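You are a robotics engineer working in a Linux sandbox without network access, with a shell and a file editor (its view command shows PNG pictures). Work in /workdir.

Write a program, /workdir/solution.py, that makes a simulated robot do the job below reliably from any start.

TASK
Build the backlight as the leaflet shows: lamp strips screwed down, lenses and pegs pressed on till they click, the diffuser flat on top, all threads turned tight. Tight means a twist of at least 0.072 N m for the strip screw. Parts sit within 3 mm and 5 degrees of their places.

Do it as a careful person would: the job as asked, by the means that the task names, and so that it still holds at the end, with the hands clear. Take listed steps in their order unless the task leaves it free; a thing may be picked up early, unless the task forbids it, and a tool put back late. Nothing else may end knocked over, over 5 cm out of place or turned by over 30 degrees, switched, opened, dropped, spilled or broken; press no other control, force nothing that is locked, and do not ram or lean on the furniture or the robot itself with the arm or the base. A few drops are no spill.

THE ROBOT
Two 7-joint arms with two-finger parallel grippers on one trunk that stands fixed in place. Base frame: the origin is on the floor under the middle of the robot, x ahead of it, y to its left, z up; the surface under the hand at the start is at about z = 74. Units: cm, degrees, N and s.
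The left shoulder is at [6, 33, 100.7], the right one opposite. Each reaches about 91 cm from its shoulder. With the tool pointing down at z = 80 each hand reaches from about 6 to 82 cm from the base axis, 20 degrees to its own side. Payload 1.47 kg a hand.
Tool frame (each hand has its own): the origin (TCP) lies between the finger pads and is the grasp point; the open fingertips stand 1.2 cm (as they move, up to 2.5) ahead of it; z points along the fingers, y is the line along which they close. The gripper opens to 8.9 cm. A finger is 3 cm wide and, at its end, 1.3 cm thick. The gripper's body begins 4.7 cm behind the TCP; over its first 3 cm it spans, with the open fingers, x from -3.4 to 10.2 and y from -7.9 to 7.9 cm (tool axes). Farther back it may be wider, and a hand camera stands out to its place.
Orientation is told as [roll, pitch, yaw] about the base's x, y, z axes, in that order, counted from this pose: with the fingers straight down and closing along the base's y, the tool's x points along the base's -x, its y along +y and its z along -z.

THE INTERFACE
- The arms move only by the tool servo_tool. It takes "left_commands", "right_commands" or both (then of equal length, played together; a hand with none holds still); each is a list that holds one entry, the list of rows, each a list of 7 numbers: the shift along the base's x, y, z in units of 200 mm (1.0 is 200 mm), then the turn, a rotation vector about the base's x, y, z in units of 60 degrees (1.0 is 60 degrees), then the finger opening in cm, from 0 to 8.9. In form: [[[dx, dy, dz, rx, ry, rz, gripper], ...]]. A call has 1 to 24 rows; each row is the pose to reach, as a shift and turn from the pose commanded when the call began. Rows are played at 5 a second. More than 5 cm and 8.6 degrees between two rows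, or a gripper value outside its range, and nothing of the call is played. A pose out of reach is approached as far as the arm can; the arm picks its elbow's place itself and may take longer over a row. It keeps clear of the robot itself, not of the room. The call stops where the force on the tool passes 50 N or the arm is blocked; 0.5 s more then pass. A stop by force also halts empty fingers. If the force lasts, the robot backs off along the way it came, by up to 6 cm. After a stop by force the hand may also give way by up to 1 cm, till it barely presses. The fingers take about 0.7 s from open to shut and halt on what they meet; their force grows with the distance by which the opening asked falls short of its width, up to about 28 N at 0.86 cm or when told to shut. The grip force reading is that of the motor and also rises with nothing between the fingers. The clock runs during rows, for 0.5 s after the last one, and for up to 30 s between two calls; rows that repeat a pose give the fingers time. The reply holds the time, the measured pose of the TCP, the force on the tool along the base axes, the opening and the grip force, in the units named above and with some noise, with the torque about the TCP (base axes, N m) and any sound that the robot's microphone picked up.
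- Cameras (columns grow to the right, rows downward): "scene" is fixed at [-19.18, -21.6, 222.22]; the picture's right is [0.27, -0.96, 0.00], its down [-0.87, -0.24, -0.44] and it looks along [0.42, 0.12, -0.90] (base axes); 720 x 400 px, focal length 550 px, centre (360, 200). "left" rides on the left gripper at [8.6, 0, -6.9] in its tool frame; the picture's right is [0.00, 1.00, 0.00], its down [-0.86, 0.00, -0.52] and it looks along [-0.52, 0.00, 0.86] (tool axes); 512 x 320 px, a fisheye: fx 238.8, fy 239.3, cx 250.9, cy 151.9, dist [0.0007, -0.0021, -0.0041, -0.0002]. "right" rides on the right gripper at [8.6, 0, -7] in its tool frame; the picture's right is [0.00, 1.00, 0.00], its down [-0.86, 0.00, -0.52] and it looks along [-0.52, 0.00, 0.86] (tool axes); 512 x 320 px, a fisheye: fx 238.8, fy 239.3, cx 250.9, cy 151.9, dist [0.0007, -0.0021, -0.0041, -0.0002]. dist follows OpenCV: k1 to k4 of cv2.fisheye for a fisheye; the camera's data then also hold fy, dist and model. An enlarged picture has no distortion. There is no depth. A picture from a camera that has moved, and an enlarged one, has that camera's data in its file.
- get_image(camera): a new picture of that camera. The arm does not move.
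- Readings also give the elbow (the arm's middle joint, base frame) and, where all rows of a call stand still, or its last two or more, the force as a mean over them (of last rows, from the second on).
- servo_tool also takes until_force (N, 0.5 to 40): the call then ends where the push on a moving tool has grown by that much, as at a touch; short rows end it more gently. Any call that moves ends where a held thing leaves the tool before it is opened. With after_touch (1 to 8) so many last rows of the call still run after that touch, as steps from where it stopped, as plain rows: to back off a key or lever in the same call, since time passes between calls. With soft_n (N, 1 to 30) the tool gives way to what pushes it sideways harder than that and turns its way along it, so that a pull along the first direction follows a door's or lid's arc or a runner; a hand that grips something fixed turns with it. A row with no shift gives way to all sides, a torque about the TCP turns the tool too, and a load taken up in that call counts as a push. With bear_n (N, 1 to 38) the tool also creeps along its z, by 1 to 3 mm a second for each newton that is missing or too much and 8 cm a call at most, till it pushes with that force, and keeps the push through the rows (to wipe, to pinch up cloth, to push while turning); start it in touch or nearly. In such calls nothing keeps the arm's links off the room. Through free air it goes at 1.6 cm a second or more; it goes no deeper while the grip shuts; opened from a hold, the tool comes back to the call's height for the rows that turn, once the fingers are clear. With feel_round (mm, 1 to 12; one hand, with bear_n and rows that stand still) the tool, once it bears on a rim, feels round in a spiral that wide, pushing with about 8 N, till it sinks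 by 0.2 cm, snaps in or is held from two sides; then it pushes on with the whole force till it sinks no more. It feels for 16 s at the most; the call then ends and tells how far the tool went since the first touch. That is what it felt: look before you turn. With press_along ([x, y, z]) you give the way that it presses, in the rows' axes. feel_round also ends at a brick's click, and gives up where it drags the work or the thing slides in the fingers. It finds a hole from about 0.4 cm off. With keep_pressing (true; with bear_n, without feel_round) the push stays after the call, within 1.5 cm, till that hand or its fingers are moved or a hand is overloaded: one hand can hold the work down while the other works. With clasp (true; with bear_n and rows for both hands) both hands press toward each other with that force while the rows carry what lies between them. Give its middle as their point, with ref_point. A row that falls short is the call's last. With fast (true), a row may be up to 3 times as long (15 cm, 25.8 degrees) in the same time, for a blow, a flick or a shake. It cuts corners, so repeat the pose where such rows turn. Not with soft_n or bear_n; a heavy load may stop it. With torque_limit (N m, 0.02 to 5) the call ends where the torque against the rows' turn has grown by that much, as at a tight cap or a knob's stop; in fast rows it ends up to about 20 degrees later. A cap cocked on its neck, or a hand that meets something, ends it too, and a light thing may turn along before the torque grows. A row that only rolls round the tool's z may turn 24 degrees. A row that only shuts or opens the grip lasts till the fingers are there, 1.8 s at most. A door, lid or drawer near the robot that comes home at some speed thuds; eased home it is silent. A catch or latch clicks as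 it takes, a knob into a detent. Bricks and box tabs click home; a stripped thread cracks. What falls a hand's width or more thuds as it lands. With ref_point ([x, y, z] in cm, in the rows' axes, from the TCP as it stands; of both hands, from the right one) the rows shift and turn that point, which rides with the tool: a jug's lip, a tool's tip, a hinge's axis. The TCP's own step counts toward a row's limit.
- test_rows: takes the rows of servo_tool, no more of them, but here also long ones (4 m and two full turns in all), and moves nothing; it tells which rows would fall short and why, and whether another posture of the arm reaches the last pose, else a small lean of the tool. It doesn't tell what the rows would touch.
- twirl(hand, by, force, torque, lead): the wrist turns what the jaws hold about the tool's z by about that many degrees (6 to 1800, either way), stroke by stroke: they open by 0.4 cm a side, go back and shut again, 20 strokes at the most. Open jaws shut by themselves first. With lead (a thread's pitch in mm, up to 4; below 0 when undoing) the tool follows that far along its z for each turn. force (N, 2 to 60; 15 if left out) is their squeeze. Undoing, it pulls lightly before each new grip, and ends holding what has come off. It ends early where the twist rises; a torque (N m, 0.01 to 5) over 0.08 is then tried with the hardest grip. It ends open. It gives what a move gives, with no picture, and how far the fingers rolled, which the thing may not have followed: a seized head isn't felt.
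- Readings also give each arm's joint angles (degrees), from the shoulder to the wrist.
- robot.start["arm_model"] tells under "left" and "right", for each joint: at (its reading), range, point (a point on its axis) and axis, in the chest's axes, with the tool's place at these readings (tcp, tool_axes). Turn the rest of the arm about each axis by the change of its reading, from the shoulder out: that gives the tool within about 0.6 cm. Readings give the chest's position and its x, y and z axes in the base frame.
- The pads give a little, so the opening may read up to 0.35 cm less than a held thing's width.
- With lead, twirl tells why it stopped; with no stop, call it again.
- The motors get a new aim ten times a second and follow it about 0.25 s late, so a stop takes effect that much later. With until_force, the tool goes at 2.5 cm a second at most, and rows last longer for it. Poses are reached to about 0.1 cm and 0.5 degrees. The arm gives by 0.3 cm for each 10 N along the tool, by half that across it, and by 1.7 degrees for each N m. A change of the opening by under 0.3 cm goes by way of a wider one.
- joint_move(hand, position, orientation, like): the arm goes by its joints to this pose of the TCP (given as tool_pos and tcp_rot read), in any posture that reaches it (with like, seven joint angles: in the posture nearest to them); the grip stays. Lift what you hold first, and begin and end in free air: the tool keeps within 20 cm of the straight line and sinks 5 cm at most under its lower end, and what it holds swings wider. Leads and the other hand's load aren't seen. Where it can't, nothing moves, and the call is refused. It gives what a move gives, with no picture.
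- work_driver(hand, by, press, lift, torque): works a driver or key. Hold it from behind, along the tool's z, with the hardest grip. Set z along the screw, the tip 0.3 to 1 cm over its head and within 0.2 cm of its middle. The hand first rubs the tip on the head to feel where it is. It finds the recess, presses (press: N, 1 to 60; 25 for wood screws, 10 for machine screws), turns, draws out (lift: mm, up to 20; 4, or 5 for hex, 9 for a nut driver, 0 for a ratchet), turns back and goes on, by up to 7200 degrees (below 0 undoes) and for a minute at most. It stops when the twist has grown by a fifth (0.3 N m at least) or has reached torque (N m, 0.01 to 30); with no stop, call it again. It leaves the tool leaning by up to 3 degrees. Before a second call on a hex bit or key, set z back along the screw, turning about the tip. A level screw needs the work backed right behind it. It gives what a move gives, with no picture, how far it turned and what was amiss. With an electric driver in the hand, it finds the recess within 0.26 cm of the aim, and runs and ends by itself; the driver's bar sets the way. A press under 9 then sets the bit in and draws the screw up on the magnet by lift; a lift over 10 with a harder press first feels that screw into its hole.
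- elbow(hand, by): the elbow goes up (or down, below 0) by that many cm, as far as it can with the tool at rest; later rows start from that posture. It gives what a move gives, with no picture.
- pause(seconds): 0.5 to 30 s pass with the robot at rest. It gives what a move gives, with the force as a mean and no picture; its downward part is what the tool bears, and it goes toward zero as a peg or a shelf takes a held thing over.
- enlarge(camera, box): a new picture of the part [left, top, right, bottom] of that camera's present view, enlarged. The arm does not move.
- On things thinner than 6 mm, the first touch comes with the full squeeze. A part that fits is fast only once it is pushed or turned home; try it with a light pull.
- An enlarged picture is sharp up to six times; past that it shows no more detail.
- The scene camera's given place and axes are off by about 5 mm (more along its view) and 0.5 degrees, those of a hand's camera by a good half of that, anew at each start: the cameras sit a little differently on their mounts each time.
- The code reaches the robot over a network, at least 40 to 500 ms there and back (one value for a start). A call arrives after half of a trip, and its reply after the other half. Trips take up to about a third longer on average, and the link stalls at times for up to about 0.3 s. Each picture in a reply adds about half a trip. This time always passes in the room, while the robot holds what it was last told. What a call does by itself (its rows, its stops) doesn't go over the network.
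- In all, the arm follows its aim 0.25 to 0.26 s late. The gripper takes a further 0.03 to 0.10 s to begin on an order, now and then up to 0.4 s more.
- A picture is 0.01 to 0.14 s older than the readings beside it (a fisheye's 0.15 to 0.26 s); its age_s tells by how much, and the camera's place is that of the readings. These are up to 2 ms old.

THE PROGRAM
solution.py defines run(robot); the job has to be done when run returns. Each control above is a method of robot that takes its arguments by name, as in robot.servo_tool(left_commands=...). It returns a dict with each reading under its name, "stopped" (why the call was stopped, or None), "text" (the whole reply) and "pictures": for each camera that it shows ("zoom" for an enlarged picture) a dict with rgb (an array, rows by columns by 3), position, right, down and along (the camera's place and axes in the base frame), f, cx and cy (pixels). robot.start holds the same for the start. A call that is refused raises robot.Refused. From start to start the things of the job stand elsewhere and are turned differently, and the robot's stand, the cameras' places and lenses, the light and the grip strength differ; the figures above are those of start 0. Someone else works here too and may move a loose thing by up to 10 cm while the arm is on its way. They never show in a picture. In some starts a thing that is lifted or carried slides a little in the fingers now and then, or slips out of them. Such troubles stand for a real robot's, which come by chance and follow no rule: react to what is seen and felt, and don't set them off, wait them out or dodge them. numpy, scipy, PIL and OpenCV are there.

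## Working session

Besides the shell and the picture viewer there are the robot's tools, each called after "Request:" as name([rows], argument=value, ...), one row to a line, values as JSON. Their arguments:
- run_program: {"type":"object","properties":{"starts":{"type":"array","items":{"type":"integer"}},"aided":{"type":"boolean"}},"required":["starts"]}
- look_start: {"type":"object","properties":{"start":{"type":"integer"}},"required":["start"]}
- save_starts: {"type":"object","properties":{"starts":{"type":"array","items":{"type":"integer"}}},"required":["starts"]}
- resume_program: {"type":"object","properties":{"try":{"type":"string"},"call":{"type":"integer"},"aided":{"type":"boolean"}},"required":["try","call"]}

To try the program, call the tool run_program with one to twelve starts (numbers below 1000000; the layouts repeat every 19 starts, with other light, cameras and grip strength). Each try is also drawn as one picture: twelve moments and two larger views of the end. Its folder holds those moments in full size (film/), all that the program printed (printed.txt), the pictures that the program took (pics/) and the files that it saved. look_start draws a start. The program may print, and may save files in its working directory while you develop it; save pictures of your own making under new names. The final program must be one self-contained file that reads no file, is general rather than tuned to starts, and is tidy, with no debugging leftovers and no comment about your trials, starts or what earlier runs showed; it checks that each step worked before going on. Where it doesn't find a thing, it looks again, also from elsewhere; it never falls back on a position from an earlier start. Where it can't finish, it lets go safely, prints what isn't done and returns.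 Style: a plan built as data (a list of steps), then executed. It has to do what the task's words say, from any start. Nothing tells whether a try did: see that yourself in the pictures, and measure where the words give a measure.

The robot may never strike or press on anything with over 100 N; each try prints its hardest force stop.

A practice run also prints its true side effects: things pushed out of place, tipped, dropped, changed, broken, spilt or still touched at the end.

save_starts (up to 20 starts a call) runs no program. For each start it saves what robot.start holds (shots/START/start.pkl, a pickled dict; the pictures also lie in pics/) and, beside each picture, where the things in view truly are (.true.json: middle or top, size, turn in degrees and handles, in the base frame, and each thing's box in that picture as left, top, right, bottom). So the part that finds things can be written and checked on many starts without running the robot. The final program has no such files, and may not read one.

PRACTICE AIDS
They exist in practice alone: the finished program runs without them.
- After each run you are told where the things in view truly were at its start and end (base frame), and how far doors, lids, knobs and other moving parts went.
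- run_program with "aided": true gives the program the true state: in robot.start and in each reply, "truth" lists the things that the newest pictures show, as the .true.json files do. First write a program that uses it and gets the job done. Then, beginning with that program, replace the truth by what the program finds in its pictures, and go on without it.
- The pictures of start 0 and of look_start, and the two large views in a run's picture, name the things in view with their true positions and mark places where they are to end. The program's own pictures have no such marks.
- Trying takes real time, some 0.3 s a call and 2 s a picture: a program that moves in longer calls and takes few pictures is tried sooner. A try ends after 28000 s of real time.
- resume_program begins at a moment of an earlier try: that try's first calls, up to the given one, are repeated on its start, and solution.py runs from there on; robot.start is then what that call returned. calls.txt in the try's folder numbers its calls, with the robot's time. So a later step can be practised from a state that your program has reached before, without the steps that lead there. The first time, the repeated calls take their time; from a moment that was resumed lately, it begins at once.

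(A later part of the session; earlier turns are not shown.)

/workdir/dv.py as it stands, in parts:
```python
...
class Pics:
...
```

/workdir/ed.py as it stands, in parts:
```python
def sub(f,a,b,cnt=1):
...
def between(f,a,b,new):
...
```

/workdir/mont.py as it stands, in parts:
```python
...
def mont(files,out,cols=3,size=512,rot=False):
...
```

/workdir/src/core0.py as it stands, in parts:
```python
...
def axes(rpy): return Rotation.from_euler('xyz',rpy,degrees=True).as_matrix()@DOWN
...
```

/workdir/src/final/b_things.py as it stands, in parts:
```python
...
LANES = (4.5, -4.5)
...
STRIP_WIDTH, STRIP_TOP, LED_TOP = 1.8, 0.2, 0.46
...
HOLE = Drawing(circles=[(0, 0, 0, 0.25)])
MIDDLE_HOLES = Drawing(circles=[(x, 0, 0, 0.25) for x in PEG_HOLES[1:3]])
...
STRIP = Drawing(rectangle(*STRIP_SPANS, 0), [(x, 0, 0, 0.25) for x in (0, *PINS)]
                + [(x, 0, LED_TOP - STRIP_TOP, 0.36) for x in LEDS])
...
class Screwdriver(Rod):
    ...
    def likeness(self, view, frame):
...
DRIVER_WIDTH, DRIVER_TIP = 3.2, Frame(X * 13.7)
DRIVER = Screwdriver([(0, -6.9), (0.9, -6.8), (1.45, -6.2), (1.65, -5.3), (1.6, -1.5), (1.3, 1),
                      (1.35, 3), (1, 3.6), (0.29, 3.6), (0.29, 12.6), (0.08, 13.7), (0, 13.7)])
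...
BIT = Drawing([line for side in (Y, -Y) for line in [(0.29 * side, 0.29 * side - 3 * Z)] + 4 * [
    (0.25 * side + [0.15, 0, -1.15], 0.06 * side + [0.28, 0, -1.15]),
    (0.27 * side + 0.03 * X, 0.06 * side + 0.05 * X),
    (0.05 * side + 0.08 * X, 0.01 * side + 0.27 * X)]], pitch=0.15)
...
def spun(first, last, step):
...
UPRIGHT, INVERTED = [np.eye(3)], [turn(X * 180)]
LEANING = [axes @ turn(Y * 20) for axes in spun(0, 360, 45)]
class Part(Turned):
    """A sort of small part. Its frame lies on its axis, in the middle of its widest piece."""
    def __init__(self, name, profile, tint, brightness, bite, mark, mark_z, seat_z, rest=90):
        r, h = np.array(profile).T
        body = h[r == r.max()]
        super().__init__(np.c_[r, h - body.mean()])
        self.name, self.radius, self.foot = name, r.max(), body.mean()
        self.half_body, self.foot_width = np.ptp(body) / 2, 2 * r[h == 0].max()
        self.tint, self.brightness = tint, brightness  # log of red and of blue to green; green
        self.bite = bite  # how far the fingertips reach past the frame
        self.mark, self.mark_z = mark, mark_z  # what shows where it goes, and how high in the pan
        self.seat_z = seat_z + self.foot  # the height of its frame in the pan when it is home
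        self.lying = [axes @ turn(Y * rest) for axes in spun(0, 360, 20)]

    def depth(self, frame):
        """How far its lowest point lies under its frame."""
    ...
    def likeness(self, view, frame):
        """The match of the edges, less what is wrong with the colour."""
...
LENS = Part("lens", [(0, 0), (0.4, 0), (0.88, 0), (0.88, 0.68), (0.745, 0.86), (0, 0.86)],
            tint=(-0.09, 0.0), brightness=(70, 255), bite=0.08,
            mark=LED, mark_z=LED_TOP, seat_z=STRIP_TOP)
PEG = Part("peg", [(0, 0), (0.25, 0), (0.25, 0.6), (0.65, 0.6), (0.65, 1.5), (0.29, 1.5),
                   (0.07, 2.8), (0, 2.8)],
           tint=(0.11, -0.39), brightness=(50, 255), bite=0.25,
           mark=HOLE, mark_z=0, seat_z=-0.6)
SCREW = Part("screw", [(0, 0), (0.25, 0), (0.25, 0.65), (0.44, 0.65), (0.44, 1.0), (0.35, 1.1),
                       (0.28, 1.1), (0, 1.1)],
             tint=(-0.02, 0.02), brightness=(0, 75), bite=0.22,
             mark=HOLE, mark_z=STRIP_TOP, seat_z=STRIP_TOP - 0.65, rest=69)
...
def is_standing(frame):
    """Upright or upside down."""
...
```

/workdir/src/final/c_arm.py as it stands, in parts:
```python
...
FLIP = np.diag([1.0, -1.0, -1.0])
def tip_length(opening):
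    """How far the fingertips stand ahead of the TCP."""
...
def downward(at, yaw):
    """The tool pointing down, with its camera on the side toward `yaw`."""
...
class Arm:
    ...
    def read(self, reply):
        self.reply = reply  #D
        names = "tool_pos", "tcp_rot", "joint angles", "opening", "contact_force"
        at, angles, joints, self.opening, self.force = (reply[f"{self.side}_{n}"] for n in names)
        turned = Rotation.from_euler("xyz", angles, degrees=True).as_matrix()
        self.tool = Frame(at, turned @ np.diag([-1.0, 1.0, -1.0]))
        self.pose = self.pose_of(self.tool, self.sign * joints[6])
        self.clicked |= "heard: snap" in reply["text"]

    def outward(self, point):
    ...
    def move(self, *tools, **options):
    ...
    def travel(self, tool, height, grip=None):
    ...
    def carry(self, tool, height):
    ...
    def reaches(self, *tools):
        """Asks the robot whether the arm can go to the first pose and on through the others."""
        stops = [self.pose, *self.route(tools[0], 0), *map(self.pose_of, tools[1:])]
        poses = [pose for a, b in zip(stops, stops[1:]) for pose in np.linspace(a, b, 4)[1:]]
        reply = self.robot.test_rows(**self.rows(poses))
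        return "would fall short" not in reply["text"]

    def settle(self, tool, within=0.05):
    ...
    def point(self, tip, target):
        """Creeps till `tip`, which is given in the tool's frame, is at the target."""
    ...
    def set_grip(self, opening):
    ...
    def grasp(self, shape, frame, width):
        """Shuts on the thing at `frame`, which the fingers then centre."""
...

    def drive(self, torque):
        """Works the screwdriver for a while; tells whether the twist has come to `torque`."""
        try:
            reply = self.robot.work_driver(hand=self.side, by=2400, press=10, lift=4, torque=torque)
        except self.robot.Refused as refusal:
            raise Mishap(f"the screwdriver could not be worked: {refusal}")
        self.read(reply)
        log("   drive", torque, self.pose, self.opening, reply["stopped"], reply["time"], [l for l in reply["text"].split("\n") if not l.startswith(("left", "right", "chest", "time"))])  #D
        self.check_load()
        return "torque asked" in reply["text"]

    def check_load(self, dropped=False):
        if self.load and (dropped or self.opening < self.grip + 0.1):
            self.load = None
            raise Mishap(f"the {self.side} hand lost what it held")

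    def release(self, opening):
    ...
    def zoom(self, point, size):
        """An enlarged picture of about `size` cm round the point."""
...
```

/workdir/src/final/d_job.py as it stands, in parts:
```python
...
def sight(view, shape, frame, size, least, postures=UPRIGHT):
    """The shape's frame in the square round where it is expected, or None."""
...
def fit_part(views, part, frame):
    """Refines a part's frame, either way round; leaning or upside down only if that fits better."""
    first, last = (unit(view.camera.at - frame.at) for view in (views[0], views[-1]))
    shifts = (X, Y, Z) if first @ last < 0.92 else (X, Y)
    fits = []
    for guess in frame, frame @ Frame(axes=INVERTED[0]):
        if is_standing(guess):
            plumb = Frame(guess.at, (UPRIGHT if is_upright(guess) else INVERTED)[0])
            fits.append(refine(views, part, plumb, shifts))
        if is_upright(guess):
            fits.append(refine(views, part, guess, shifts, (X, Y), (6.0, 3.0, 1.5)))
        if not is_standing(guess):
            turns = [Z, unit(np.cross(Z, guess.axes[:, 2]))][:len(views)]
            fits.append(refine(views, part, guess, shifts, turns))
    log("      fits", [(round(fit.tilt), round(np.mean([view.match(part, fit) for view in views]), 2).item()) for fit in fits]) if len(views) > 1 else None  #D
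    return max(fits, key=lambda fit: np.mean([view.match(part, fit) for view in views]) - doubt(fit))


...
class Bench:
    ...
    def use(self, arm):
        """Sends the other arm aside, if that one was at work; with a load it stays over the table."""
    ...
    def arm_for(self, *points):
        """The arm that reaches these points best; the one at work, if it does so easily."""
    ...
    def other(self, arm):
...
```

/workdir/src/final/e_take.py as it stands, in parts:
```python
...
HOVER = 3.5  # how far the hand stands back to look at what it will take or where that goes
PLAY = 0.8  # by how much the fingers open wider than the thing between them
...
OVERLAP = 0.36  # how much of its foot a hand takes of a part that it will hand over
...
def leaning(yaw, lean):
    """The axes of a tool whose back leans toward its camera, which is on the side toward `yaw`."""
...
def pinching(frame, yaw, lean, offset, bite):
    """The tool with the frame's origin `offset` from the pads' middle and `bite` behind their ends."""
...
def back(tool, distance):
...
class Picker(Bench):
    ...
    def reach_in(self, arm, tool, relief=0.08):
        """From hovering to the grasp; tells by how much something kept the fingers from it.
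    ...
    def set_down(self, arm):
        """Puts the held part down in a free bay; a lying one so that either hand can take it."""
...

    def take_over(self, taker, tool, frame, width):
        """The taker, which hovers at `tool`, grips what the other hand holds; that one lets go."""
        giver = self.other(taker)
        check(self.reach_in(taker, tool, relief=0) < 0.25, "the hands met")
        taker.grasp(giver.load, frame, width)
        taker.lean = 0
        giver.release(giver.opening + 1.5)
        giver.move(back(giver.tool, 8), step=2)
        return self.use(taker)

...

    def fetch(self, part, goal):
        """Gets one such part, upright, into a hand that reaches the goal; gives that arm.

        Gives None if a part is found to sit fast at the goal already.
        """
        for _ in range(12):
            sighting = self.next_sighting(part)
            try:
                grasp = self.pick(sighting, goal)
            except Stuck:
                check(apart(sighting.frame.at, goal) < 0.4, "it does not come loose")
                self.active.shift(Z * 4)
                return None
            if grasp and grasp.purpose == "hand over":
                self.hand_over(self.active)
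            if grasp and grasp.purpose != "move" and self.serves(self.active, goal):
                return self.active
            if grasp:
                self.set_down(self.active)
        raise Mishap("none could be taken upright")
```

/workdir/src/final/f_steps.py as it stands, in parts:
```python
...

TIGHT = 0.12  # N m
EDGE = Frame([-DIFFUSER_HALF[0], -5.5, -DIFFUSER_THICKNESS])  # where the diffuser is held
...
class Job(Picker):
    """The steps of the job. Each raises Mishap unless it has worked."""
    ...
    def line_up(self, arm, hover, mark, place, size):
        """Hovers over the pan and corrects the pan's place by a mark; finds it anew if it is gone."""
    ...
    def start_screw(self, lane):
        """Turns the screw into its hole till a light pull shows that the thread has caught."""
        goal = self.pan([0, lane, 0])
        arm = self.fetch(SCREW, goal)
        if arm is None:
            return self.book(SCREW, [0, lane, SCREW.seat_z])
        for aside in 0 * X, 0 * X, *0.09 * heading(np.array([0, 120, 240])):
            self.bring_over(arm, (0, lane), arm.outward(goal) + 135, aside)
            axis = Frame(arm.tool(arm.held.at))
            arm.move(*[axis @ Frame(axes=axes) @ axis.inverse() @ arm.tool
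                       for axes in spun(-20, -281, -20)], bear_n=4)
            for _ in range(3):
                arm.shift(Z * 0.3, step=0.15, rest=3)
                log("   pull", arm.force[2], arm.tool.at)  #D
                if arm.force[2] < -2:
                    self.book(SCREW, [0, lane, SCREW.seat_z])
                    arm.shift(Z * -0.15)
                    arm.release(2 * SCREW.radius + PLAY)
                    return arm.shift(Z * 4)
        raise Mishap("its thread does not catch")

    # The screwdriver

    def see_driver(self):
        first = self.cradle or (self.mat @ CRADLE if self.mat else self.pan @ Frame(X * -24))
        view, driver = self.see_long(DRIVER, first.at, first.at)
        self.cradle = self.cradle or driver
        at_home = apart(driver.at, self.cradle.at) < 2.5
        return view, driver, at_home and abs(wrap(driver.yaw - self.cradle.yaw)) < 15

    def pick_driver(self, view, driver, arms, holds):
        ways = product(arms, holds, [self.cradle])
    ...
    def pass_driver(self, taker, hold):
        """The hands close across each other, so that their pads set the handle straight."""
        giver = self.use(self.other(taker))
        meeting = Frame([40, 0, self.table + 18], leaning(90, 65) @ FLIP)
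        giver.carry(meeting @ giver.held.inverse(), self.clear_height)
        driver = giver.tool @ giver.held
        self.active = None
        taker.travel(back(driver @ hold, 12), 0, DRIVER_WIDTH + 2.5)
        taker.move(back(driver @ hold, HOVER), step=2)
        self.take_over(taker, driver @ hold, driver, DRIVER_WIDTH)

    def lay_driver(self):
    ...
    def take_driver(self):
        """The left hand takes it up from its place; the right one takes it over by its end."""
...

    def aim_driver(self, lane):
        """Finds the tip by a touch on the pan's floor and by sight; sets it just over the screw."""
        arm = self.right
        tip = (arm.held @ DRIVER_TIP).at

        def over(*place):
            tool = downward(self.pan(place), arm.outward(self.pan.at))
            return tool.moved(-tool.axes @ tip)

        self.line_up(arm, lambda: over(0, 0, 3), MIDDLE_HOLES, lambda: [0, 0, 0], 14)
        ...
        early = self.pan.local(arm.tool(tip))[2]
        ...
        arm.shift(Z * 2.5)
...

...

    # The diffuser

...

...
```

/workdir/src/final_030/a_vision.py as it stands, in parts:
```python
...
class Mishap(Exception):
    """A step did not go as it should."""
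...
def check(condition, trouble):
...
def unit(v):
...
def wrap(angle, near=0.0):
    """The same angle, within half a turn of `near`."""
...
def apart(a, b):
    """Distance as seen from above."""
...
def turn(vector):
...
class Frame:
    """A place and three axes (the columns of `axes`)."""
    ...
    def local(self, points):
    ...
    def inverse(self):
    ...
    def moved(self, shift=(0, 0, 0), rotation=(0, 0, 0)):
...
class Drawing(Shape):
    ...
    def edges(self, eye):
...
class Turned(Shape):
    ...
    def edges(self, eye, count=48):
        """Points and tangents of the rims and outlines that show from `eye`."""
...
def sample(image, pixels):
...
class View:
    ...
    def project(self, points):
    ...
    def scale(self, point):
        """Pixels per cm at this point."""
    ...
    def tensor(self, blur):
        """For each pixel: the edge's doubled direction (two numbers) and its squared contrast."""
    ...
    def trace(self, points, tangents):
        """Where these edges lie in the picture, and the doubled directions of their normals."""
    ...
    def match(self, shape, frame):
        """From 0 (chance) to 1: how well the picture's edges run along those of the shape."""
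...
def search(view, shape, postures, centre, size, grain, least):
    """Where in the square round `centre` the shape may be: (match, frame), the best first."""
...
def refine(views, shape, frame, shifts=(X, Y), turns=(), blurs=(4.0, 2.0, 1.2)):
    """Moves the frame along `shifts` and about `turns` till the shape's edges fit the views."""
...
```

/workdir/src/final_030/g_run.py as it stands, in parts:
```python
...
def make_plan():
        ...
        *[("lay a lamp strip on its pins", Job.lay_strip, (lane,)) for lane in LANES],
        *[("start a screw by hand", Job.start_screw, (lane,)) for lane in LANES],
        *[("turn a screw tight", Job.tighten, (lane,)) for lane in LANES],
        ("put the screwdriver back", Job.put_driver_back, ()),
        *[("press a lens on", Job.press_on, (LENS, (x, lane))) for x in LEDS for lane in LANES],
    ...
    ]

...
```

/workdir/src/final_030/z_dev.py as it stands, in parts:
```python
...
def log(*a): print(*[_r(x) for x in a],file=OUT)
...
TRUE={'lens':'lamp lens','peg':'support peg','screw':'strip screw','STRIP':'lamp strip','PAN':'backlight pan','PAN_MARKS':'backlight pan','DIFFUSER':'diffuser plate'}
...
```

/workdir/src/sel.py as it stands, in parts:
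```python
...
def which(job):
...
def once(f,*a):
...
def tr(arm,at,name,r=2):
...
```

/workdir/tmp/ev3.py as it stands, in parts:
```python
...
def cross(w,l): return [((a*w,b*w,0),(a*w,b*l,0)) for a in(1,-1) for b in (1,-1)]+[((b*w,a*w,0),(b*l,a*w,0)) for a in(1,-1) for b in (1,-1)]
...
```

View /workdir/tmp/scr.png

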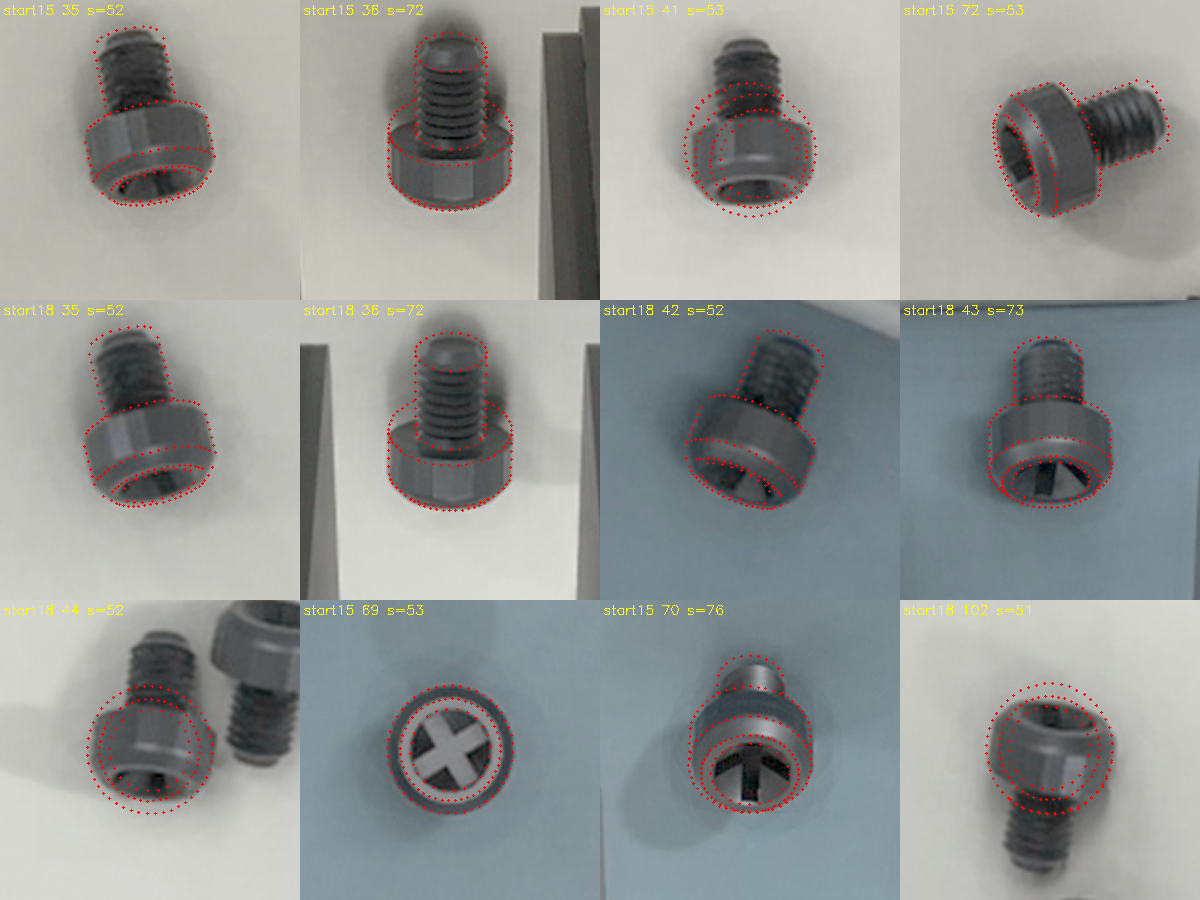

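```bash
cd /workdir && cat > tmp/scrt.py <<'E'
from dv import *
import re
cases=[]
for run in sorted(glob.glob('runs/03[0-2]_*')):
    r=run[5:]; P=None
    for l in open(run+'/out.txt'):
        m=re.match(r'\s+identify screw \[(\d+)\] \[([-\d.]+)\] (\[.*?\]) y\S+ t\d+(?: TRUE \[.*?\] \[.*?\] \S+ (\d+))?',l)
        if m:
            P=P or Pics(r)
            cases.append((r,int(m[1]),P[int(m[1])],np.array(eval(m[3])),int(m[4]) if m[4] else None))
def ident(view,part,at,tilt):
    ground=at-Z*(0.85 if True else 0)
    T=[t for t in view.picture['truth'] if 'screw' in t['name'] and apart(t['centre'],at)<2]
    if T: ground[2]=T[0]['foot_top_z'][0]+(0.4 if tilt else 0)
    out=[]
    for postures in UPRIGHT, LEANING, part.lying:
        middle = ground + Z * part.depth(Frame(axes=postures[0]))
        fs=[fit_part([view], part, guess) for _, guess in search(view, part, postures, middle, 3, 0.035, 0.3)[:1]]
        out.append(max([(round(float(part.likeness(view,f)),2),round(f.tilt)) for f in fs],default=(0,0)))
    return out
E
python3 - <<'E'
exec(open('tmp/scrt.py').read())
from concurrent.futures import ProcessPoolExecutor
import multiprocessing as mp
print(len(cases), os.cpu_count())
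def mk(prof): return Part("screw",prof,tint=(-0.02,0.02),brightness=(0,75),bite=.22,mark=HOLE,mark_z=.2,seat_z=-.45,rest=69)
A=SCREW
B=mk([(0,0),(0.14,0),(0.225,0.08),(0.225,0.65),(0.44,0.65),(0.44,1.0),(0.35,1.1),(0.28,1.1),(0,1.1)])
def job(k):
    r,i,v,at,t=cases[k]
    return r,i,t,ident(v,A,at,t),ident(v,B,at,t)
sel=[k for k,c in enumerate(cases) if c[4]==69]+[k for k,c in enumerate(cases) if c[4]==0][::3]+[k for k,c in enumerate(cases) if c[4] is None][::2]
with mp.get_context('fork').Pool(4) as p:
    for x in p.map(job,sel): print(*x)
E
```

```text
60 2
031_start15 42 69 [(0.53, 0), (0.53, 0), (0.66, 69)] [(0.53, 0), (0.52, 0), (0.7, 69)]
031_start18 46 69 [(0.53, 0), (0.54, 0), (0.66, 69)] [(0.53, 0), (0.54, 0), (0.68, 69)]
031_start18 51 69 [(0.53, 0), (0.53, 0), (0.62, 69)] [(0.53, 0), (0.53, 0), (0.62, 69)]
031_start18 84 69 [(0.57, 0), (0.53, 0), (0.64, 69)] [(0.57, 0), (0.57, 0), (0.63, 69)]
031_start18 102 69 [(0.51, 0), (0.46, 0), (0.64, 69)] [(0.51, 0), (0.52, 0), (0.66, 69)]
031_start18 107 69 [(0.47, 0), (0.49, 0), (0.66, 69)] [(0.47, 0), (0.51, 0), (0.7, 69)]
031_start18 150 69 [(0.52, 0), (0.54, 0), (0.66, 69)] [(0.52, 0), (0.54, 0), (0.71, 69)]
031_start18 155 69 [(0.45, 0), (0.45, 0), (0.61, 69)] [(0.45, 0), (0.45, 0), (0.6, 69)]
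031_start18 194 69 [(0.45, 0), (0.45, 0), (0.48, 69)] [(0.45, 0), (0.45, 0), (0.53, 69)]
031_start18 196 69 [(0.51, 0), (0.52, 0), (0.6, 69)] [(0.51, 0), (0.52, 0), (0.63, 69)]
032_start15 35 69 [(0.54, 0), (0.53, 0), (0.67, 69)] [(0.54, 0), (0.53, 0), (0.7, 69)]
032_start15 41 69 [(0.53, 22), (0.54, 20), (0.67, 69)] [(0.54, 22), (0.53, 23), (0.69, 69)]
032_start15 72 69 [(0.47, 0), (0.47, 0), (0.66, 69)] [(0.47, 0), (0.47, 0), (0.67, 69)]
032_start18 35 69 [(0.47, 0), (0.48, 0), (0.64, 69)] [(0.47, 0), (0.47, 0), (0.66, 69)]
032_start18 41 69 [(0.59, 16), (0.57, 16), (0.67, 69)] [(0.58, 16), (0.57, 18), (0.68, 69)]
032_start18 42 69 [(0.57, 0), (0.57, 0), (0.64, 69)] [(0.57, 0), (0.56, 0), (0.65, 69)]
032_start18 44 69 [(0.56, 0), (0.57, 0), (0.36, 69)] [(0.56, 0), (0.56, 0), (0.67, 69)]
030_start15 39 0 [(0.95, 0), (0.95, 0), (0.4, 69)] [(0.95, 0), (0.95, 0), (0.43, 69)]
030_start18 39 0 [(0.94, 0), (0.95, 0), (0.42, 111)] [(0.94, 0), (0.94, 0), (0.15, 69)]
030_start9 43 0 [(0.94, 0), (0.81, 0), (0.32, 69)] [(0.94, 0), (0.82, 0), (0.47, 111)]
031_start15 69 0 [(0.95, 0), (0.95, 0), (0.39, 111)] [(0.95, 0), (0.95, 0), (0.29, 69)]
031_start4 39 0 [(0.95, 0), (0.95, 0), (0.41, 69)] [(0.95, 0), (0.95, 0), (0.4, 69)]
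032_start15 32 0 [(0.89, 0), (0.89, 0), (0.27, 69)] [(0.89, 0), (0.89, 0), (0.39, 69)]
032_start18 32 0 [(0.8, 0), (0.8, 0), (0.43, 111)] [(0.8, 0), (0.77, 0), (0.44, 111)]
031_start15 47 None [(0, 0), (-1.55, 0), (0.14, 69)] [(0, 0), (-1.45, 0), (-0.14, 69)]
031_start18 108 None [(0.46, 88), (0.29, 0), (0.44, 69)] [(0.4, 85), (0.28, 0), (0.42, 69)]
031_start18 110 None [(0.21, 0), (0, 0), (-1.67, 69)] [(0.21, 0), (0, 0), (0.28, 111)]
031_start18 112 None [(-1.98, 0), (-1.98, 0), (-1.58, 69)] [(-1.98, 0), (-1.98, 0), (-2.03, 69)]
031_start18 114 None [(0, 0), (-1.7, 47), (-0.06, 69)] [(0, 0), (-1.37, 102), (0.15, 69)]
031_start18 141 None [(0.29, 0), (0.33, 0), (-0.49, 69)] [(0.29, 0), (0.33, 0), (-0.54, 69)]
031_start18 149 None [(-1.91, 0), (-1.91, 0), (-4.88, 69)] [(-1.91, 0), (-1.91, 0), (-5.04, 69)]
031_start18 157 None [(-2.05, 0), (-2.06, 0), (0.45, 69)] [(-2.05, 0), (-2.05, 0), (-0.64, 69)]
031_start18 159 None [(0, 0), (0, 0), (0.39, 69)] [(0, 0), (0, 0), (0.45, 69)]
031_start18 195 None [(-1.91, 0), (-1.91, 0), (-2.81, 69)] [(-1.91, 0), (-1.91, 0), (-2.27, 69)]
032_start15 47 None [(0.31, 101), (-1.73, 0), (-0.01, 69)] [(0.26, 101), (-1.73, 0), (0.43, 69)]
```

```bash
cd /workdir && python3 - <<'E'
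exec(open('tmp/scrt.py').read())
def mk(prof): return Part("screw",prof,tint=(-0.02,0.02),brightness=(0,75),bite=.22,mark=HOLE,mark_z=.2,seat_z=-.45,rest=69)
V={'B':mk([(0,0),(0.14,0),(0.225,0.08),(0.225,0.65),(0.44,0.65),(0.44,1.0),(0.35,1.1),(0.28,1.1),(0,1.1)]),
 'C':mk([(0,0),(0.15,0),(0.235,0.1),(0.235,0.66),(0.44,0.66),(0.44,1.0),(0.41,1.06),(0.35,1.1),(0.28,1.1),(0,1.1)]),
 'D':mk([(0,0),(0.15,0),(0.2,0.04),(0.235,0.12),(0.235,0.66),(0.44,0.66),(0.44,1.0),(0.41,1.06),(0.35,1.1),(0.28,1.1),(0,1.1)])}
def m2(view,shape,frame,blur):
    points, tangents = shape.edges(frame.local(view.camera.at))
    pixels, normals = view.trace(frame(points), tangents @ frame.axes.T)
    found = sample(view.tensor(blur), pixels)
    return (found[:, :2] * normals).sum(axis=1) / (found[:, 2] + view.FAINT ** 2),pixels
ims=[]
for k,(r,i,v,at,t) in enumerate(cases):
    if t!=69 or (r,i) not in [('032_start15',35),('032_start15',72),('032_start18',42),('031_start18',194)]: continue
    T=[t for t in v.picture['truth'] if 'screw' in t['name'] and apart(t['centre'],at)<2]
    g=np.r_[at[:2],T[0]['foot_top_z'][0]+.4]
    for n,part in V.items():
        mid=g+Z*part.depth(Frame(axes=part.lying[0]))
        f=fit_part([v],part,search(v,part,part.lying,mid,3,.035,.3)[0][1])
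        print(r,i,n,[round(float(m2(v,part,f,b)[0].mean()),2) for b in (1.5,2,2.6)])
        s,pix=m2(v,part,f,2.0); u=v.project(f.at); h=int(.9*v.scale(f.at))
        M=np.array([[150/h,0,150-u[0]*150/h],[0,150/h,150-u[1]*150/h]])
        im=cv2.warpAffine(bgr(v,.5),M,(300,300),flags=cv2.INTER_CUBIC)
        for q,x in zip(pix@M[:,:2].T+M[:,2],s): cv2.circle(im,tuple(np.int32(q)),2,(0,255,0) if x>.6 else (0,255,255) if x>.2 else (0,0,255),-1)
        ims.append(im)
mont(ims,'tmp/scr.png',6,250)
E
```

```text
031_start18 194 B [0.53, 0.53, 0.53]
031_start18 194 C [0.66, 0.63, 0.59]
031_start18 194 D [0.63, 0.6, 0.56]
032_start15 35 B [0.7, 0.64, 0.57]
032_start15 35 C [0.87, 0.84, 0.8]
032_start15 35 D [0.86, 0.84, 0.8]
032_start15 72 B [0.67, 0.62, 0.58]
032_start15 72 C [0.82, 0.8, 0.79]
032_start15 72 D [0.85, 0.82, 0.8]
032_start18 42 B [0.65, 0.63, 0.61]
032_start18 42 C [0.81, 0.81, 0.81]
032_start18 42 D [0.82, 0.82, 0.81]
```

View /workdir/tmp/scr.png

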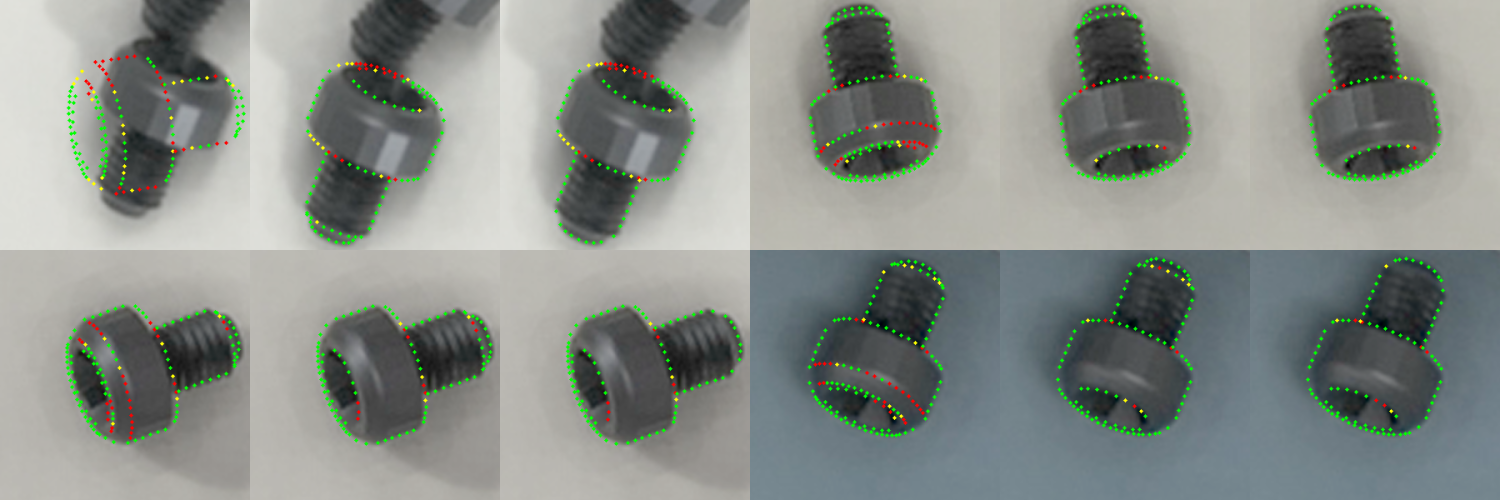

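```bash
cd /workdir && python3 - <<'E'
exec(open('tmp/scrt.py').read())
import multiprocessing as mp
def mk(prof): return Part("screw",prof,tint=(-0.02,0.02),brightness=(0,75),bite=.22,mark=HOLE,mark_z=.2,seat_z=-.45,rest=69)
D=mk([(0,0),(0.15,0),(0.2,0.04),(0.235,0.12),(0.235,0.66),(0.44,0.66),(0.44,1.0),(0.41,1.06),(0.35,1.1),(0.28,1.1),(0,1.1)])
def job(k):
    r,i,v,at,t=cases[k]
    return r,i,t,ident(v,D,at,t)
sel=[k for k,c in enumerate(cases) if c[4]==69][::2]+[k for k,c in enumerate(cases) if c[4]==0][::2]+[k for k,c in enumerate(cases) if c[4] is None][1::3]
with mp.get_context('fork').Pool(2) as p:
    for x in p.map(job,sel): print(*x)
# scan level
res={True:[],False:[]}
for run in sorted(glob.glob('runs/03[12]_*')):
    P=Pics(run[5:])
    for tag,n,ids,at,axes in P.fits:
        if tag in('scan','held') and n=='screw':
            v=P[ids[0]]; f=Frame(at,axes)
            true=any('screw' in t['name'] and apart(t['centre'],at)<.8 for t in v.picture['truth'])
            g=refine([v],D,f,blurs=[1.5])
            res[true].append((tag[0],round(float(SCREW.likeness(v,f)),2),round(float(D.likeness(v,g)),2),round(f.tilt)))
print(res[True]); print(sorted(res[False],key=lambda x:-x[2])[:30])
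E
```

```text
031_start15 42 69 [(0.54, 0), (0.61, 25), (0.86, 69)]
031_start18 51 69 [(0.55, 47), (0.55, 25), (0.8, 69)]
031_start18 102 69 [(0.52, 0), (0.58, 24), (0.83, 69)]
031_start18 150 69 [(0.54, 0), (0.55, 0), (0.85, 69)]
031_start18 194 69 [(0.47, 0), (0.62, 26), (0.63, 69)]
032_start15 35 69 [(0.55, 0), (0.55, 0), (0.86, 69)]
032_start15 72 69 [(0.48, 0), (0.49, 0), (0.85, 69)]
032_start18 41 69 [(0.49, 0), (0.56, 42), (0.86, 69)]
032_start18 44 69 [(0.55, 51), (0.52, 180), (0.84, 69)]
030_start15 39 0 [(0.92, 0), (0.92, 0), (0.47, 69)]
030_start16 35 0 [(0.94, 0), (0.8, 32), (0.56, 69)]
030_start18 42 0 [(0.93, 0), (0.93, 0), (0.55, 69)]
030_start9 43 0 [(0.9, 0), (0.84, 23), (0.39, 69)]
031_start15 39 0 [(0.9, 0), (0.9, 0), (0.42, 69)]
031_start16 39 0 [(0.89, 0), (0.89, 0), (0.51, 69)]
031_start4 39 0 [(0.92, 0), (0.92, 0), (0.62, 69)]
032_start10 35 0 [(0.89, 0), (0.89, 0), (0.6, 69)]
032_start15 69 0 [(0.93, 0), (0.83, 24), (0.52, 69)]
032_start18 32 0 [(0.94, 0), (0.94, 0), (0.51, 69)]
032_start9 35 0 [(0.82, 0), (0.73, 0), (0.55, 69)]
031_start15 48 None [(0.13, 39), (0.09, 42), (-1.68, 69)]
031_start18 110 None [(0, 0), (0.15, 0), (-2.33, 69)]
031_start18 113 None [(-0.09, 0), (-0.11, 0), (-0.41, 69)]
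031_start18 141 None [(0.35, 0), (0.35, 0), (-0.5, 69)]
031_start18 156 None [(0, 0), (-1.36, 47), (0.33, 69)]
031_start18 159 None [(0, 0), (0.13, 0), (0.37, 69)]
032_start15 46 None [(0.27, 0), (0.27, 0), (0.29, 69)]
[('s', 0.74, 0.78, 0), ('h', 0.68, 0.83, 1), ('s', 0.79, 0.7, 0), ('s', 0.8, 0.78, 0), ('h', 0.66, 0.75, 0), ('s', 0.91, 0.95, 0), ('s', 0.73, 0.75, 0), ('h', 0.78, 0.84, 1), ('s', 0.86, 0.85, 0), ('s', 0.54, 0.45, 0), ('s', 0.6, 0.63, 90), ('s', 0.66, 0.69, 0), ('h', 0.36, 0.31, 0), ('h', 0.33, 0.33, 0), ('h', 0.3, 0.29, 0), ('h', 0.28, 0.26, 0), ('h', 0.29, 0.3, 0), ('s', 0.58, 0.39, 0), ('s', 0.53, 0.58, 0), ('s', 0.52, 0.51, 0), ('s', 0.57, 0.56, 0), ('s', 0.57, 0.56, 90), ('s', 0.72, 0.79, 0), ('h', 0.7, 0.76, 0), ('s', 0.68, 0.58, 0), ('s', 0.82, 0.8, 0), ('h', 0.57, 0.69, 0), ('s', 0.73, 0.77, 0), ('h', 0.7, 0.81, 0), ('s', 0.73, 0.69, 0), ('s', 0.56, 0.43, 0), ('s', 0.77, 0.79, 0), ('s', 0.88, 0.96, 0), ('s', 0.72, 0.75, 0), ('h', 0.69, 0.79, 0), ('s', 0.59, 0.43, 0), ('s', 0.72, 0.73, 0), ('s', 0.71, 0.78, 0), ('h', 0.73, 0.77, 1), ('s', 0.68, 0.58, 0), ('h', 0.66, 0.74, 0)]
[('s', 0.55, 0.63, 90), ('s', 0.7, 0.62, 90), ('s', 0.58, 0.6, 90), ('s', 0.68, 0.6, 0), ('s', 0.62, 0.59, 0), ('s', 0.6, 0.58, 90), ('s', 0.58, 0.58, 90), ('s', 0.56, 0.58, 69), ('s', 0.64, 0.58, 69), ('s', 0.56, 0.53, 0), ('s', 0.62, 0.52, 90), ('s', 0.67, 0.52, 0), ('s', 0.53, 0.52, 0), ('s', 0.62, 0.51, 90), ('s', 0.56, 0.51, 90), ('s', 0.61, 0.49, 90), ('s', 0.56, 0.49, 90), ('s', 0.55, 0.49, 0), ('s', 0.6, 0.49, 69), ('s', 0.51, 0.48, 0), ('s', 0.6, 0.48, 90), ('s', 0.59, 0.47, 90), ('s', 0.55, 0.47, 90), ('s', 0.64, 0.46, 0), ('s', 0.57, 0.46, 90), ('s', 0.55, 0.46, 90), ('s', 0.55, 0.45, 90), ('s', 0.55, 0.45, 90), ('s', 0.5, 0.45, 0), ('s', 0.56, 0.44, 90)]
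```

```bash
cd /workdir && cp -r src/final src/final_032 && python3 - <<'E'
exec(open('ed.py').read())
sub('b_things.py','''SCREW = Part("screw", [(0, 0), (0.25, 0), (0.25, 0.65), (0.44, 0.65), (0.44, 1.0), (0.35, 1.1),
                       (0.28, 1.1), (0, 1.1)],''','''SCREW = Part("screw", [(0, 0), (0.15, 0), (0.2, 0.04), (0.235, 0.12), (0.235, 0.65), (0.44, 0.65),
                       (0.44, 1.0), (0.41, 1.06), (0.35, 1.1), (0.28, 1.1), (0, 1.1)],''')
sub('b_things.py','2 * r[h == 0].max()','2 * r[h < 0.3].max()')
sub('d_job.py','''            turns = [Z, unit(np.cross(Z, guess.axes[:, 2]))][:len(views)]
            fits.append(refine(views, part, guess, shifts, turns))
''','''            turns = [Z, unit(np.cross(Z, guess.axes[:, 2]))]
            fits += [refine(views, part, guess, shifts, turns[:n + 1]) for n in range(len(views))]
''')
between('c_arm.py','    def drive(self, torque):','    def check_load','''    def revolve(self, point, angle, step, **options):
        """Turns the tool about the plumb line through the point; tells whether it ended early."""
        pivot, angles = Frame(point), np.linspace(0, angle, int(np.ceil(abs(angle) / step)) + 1)
        return self.move(*[pivot.moved(rotation=Z * angle) @ pivot.inverse() @ self.tool
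                           for angle in angles[1:]], **options)

    def twirl(self, angle, lead):
        try:
            self.read(self.robot.twirl(hand=self.side, by=angle, force=20, lead=lead))
        except self.robot.Refused as refusal:
            raise Mishap(f"the {self.side} hand cannot twirl: {refusal}")
        self.say("twirl")  #D

''')
sub('c_arm.py','''        names = "tool_pos", "tcp_rot", "joint angles", "opening", "contact_force"
        at, angles, joints, self.opening, self.force = (reply[f"{self.side}_{n}"] for n in names)
''','''        at, angles, joints, self.opening, self.force, self.moment = (
            reply[f"{self.side}_{name}"] for name in
            ("tool_pos", "tcp_rot", "joint angles", "opening", "contact_force", "moment"))
''')
sub('c_arm.py','''        return "would fall short" not in reply["text"]
''','''        log("   REFUSED", self.side, self.pose, self.reply[self.side + "_joint angles"], stops[-1], reply["text"][:400].replace("\\n", "|")) if "would fall short" in reply["text"] else None  #D
        return "would fall short" not in reply["text"]
''')
between('e_take.py','    def take_over(','    def fetch(','''    def take_over(self, taker, frame, width):
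        """The taker grips what the other hand holds; that one lets go."""
        giver = self.other(taker)
        taker.grasp(giver.load, frame, width)
        taker.lean = 0
        giver.release(giver.opening + 1.5)
        giver.move(back(giver.tool, 8), step=2)
        self.use(taker)

    def hand_over(self, giver):
        """The giver holds a part by its foot; the other hand takes it by its body, from its top."""
        taker, part, sign = self.other(giver), giver.load, giver.sign
        meeting = Frame(self.pan([-9, 0, 16]), leaning(90 * sign, 45))
        if is_standing(giver.held):  # the hand lies flat, and its forearm hangs low
            meeting = Frame(self.pan([-9, 0, 26]), turn(X * -105 * sign) @ FLIP)
            giver.carry(downward(meeting.at, 0), self.clear_height)
        giver.carry(meeting @ Frame(-giver.held.at), self.clear_height)
        frame = giver.tool @ giver.held
        offset = -1.15 if part is SCREW else 0  # a screw lies askew; the hands would meet
        tool = pinching(frame, -90 * sign, 0, offset, part.bite)
        self.active = None
        taker.travel(back(tool, 9), 0, 2 * part.radius + PLAY)
        taker.move(back(tool, HOVER), step=2)
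        view = taker.zoom(frame.at, 6)
        view.camera = frame.inverse() @ view.camera
        near = sight(view, part, Frame(), 1.6, 0.25)
        check(near, "it has slid in the fingers")
        log("   meeting", tool.local(frame(near.at)) - tool.local(frame.at))  #D
        shift = tool.axes[:, 1] * (frame.axes @ near.at @ tool.axes[:, 1])
        tool, frame = tool.moved(shift), frame.moved(shift)
        if part is LENS:  # it is so flat that the fingers go on till they touch the giver's
            short = self.reach_in(taker, back(tool, -0.4), relief=0)
            frame = frame @ Frame(Z * (short - 0.4 + part.foot - part.bite - OVERLAP))
            log("   short", short)  #D
            check(short < 0.9, "the hands met")
        else:
            check(self.reach_in(taker, tool, relief=0) < 0.25, "the hands met")
        self.take_over(taker, frame, 2 * part.radius)

''')
sub('f_steps.py','''        self.take_over(taker, driver @ hold, driver, DRIVER_WIDTH)
''','''        check(self.reach_in(taker, driver @ hold, relief=0) < 0.25, "the hands met")
        self.take_over(taker, driver, DRIVER_WIDTH)
''')
sub('f_steps.py','''            axis = Frame(arm.tool(arm.held.at))
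            arm.move(*[axis @ Frame(axes=axes) @ axis.inverse() @ arm.tool
                       for axes in spun(-20, -281, -20)], bear_n=4)
''','''            arm.revolve(arm.tool(arm.held.at), -280, 20, bear_n=4)
''')
sub('f_steps.py','''    # The screwdriver

''','''    def spin_down(self, lane):
        """Twirls the screw nearly home; the fingertips end just over the strip."""
        arm = self.use(self.arm_for(self.pan([0, lane, 0])))

        def over(height):
            place = self.pan([0, lane, STRIP_TOP + tip_length(2) + height])
            return downward(place, arm.outward(place))

        arm.grip = 2 * SCREW.radius + PLAY
        self.line_up(arm, lambda: over(HOVER), MIDDLE_HOLES, lambda: [0, 0, 0], 14)
        check(self.reach_in(arm, over(0.42)) < 0.15, "the fingers met the screw's head")
        arm.twirl(1800, SCREW_PITCH)
        arm.release(2 * SCREW.radius + PLAY)
        arm.shift(Z * 4)
        dev_tight(self, arm, self.pan([0, lane, 0]))  #D

    # The screwdriver

''')
between('f_steps.py','    def aim_driver(','    # The diffuser','''    def find_bit(self):
        """Feels and sees where the screwdriver's tip is; gives its frame in the tool's."""
        arm = self.right
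        tip = (arm.held @ DRIVER_TIP).at
        self.line_up(arm, lambda: downward(self.pan(Z * 3), arm.outward(self.pan.at)) @ Frame(-tip),
                     MIDDLE_HOLES, lambda: [0, 0, 0], 14)
        arm.shift(Z * -2, step=0.5, until_force=2) or arm.shift(Z * -2.5, step=0.15, until_force=2)
        early = self.pan.local(arm.tool(tip))[2]
        tip, arm.held = tip + Z * early, arm.held.moved(Z * early)
        arm.shift(Z * 2.5)
        bit = sight(arm.zoom(arm.tool(tip - Z), 7), BIT, arm.tool @ Frame(tip), 4, 0.4)
        check(bit, "the screwdriver has slid in the fingers")
        tip = arm.tool.local(bit.at)
        log("   aim", tip, early)  #D
        return Frame(tip, turn(np.degrees(np.cross(Z, unit(tip)))))

    def tighten(self, lane):
        """Turns the screw with the screwdriver, stroke by stroke, till it is down and resists."""
        arm = self.right
        if arm.load is not DRIVER:
            self.take_driver()
        for _ in range(10):
            bit = self.find_bit()
            over = self.pan([0, lane, SCREW.seat_z + SCREW.h[-1] + 0.6])
            start = downward(over, arm.outward(over) + 65) @ bit.inverse()
            arm.move(start.moved(Z), start, step=1.5, rest=3)
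            arm.point(bit.at, over)
            idle = arm.moment[2]
            arm.shift(Z * -1.2, step=0.15, until_force=2)
            log("   touched", self.pan.local(arm.tool(bit.at)))  #D
            arm.revolve(arm.tool(bit.at), -132, 6, bear_n=8, torque_limit=0.14)
            arm.set_grip(arm.grip)
            twist, height = abs(arm.moment[2] - idle), self.pan.local(arm.tool(bit.at))[2]
            log("   stroke", wrap(start.yaw - arm.tool.yaw), "twist", twist, self.pan.local(arm.tool(bit.at)), np.array(arm.force), np.array(arm.moment))  #D
            dev_tight(self, arm, over)  #D
            arm.revolve(arm.tool(bit.at), 5, 2.5, rest=2)
            log("   unwound", np.array(arm.force), np.array(arm.moment))  #D
            arm.shift(Z * 1.0, step=0.2, until_force=14)
            arm.shift(Z * 2)
            dev_tight(self, arm, over)  #D
            if twist > TIGHT:
                check(height < SCREW.seat_z + SCREW.h[-1], "it jams before its head is down")
                return
        raise Mishap("it does not get tight")

''')
sub('f_steps.py','TIGHT = 0.12  # N m','TIGHT = 0.11  # N m, with a margin\nSCREW_PITCH = 0.8  # mm')
sub('g_run.py','''        *[("start a screw by hand", Job.start_screw, (lane,)) for lane in LANES],
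''','''        *[("start a screw by hand", Job.start_screw, (lane,)) for lane in LANES],
        *[("spin a screw down", Job.spin_down, (lane,)) for lane in LANES],
''')
E
cat > src/t10.py <<'E'
exec_=None
ATTEMPTS=3
def dev_tight(job,arm,hole): log('X screw',tr(arm,job.pan([*job.pan.local(hole)[:2],.5]),'screw'))
def put(job,part,tag):
    log('X held',tr(job.active,(job.active.tool@job.active.held).at,part.name,2),(job.active.tool@job.active.held).at)
    job.set_down(job.active); log('X',tag,tr(job.active,job.sightings[-1].frame.at,part.name,5))
def invert(job):
    b=LENS.bite; LENS.bite=0.02
    try: a=job.fetch(LENS,job.pan([-8,0,0]))
    finally: LENS.bite=b
    a.held=a.held@Frame(axes=INVERTED[0]); job.hand_over(a); put(job,LENS,'inverted')
def right_it(job,part,x):
    job.fetch(part,job.pan([x,0,0])); put(job,part,'righted')
def dev_filter(job,plan):
    k=which(job)
    if k in (1,6):
        job.wanted.update({STRIP:1,SCREW:0,PEG:0,LENS:1})
        return [plan[0],plan[1],once(invert),plan[10 if k==1 else 16]]
    if k==18: 
        job.wanted.update({PEG:0,LENS:0}); return plan[:10]
    job.wanted.update({STRIP:1,SCREW:1,PEG:0,LENS:0})
    return [plan[0],plan[1],plan[3],plan[5],plan[7],plan[7],plan[9]]
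E
sed -i 1d src/t10.py; ./build.sh dev src/sel.py src/t10.py
```

```text
1971 solution.py
```

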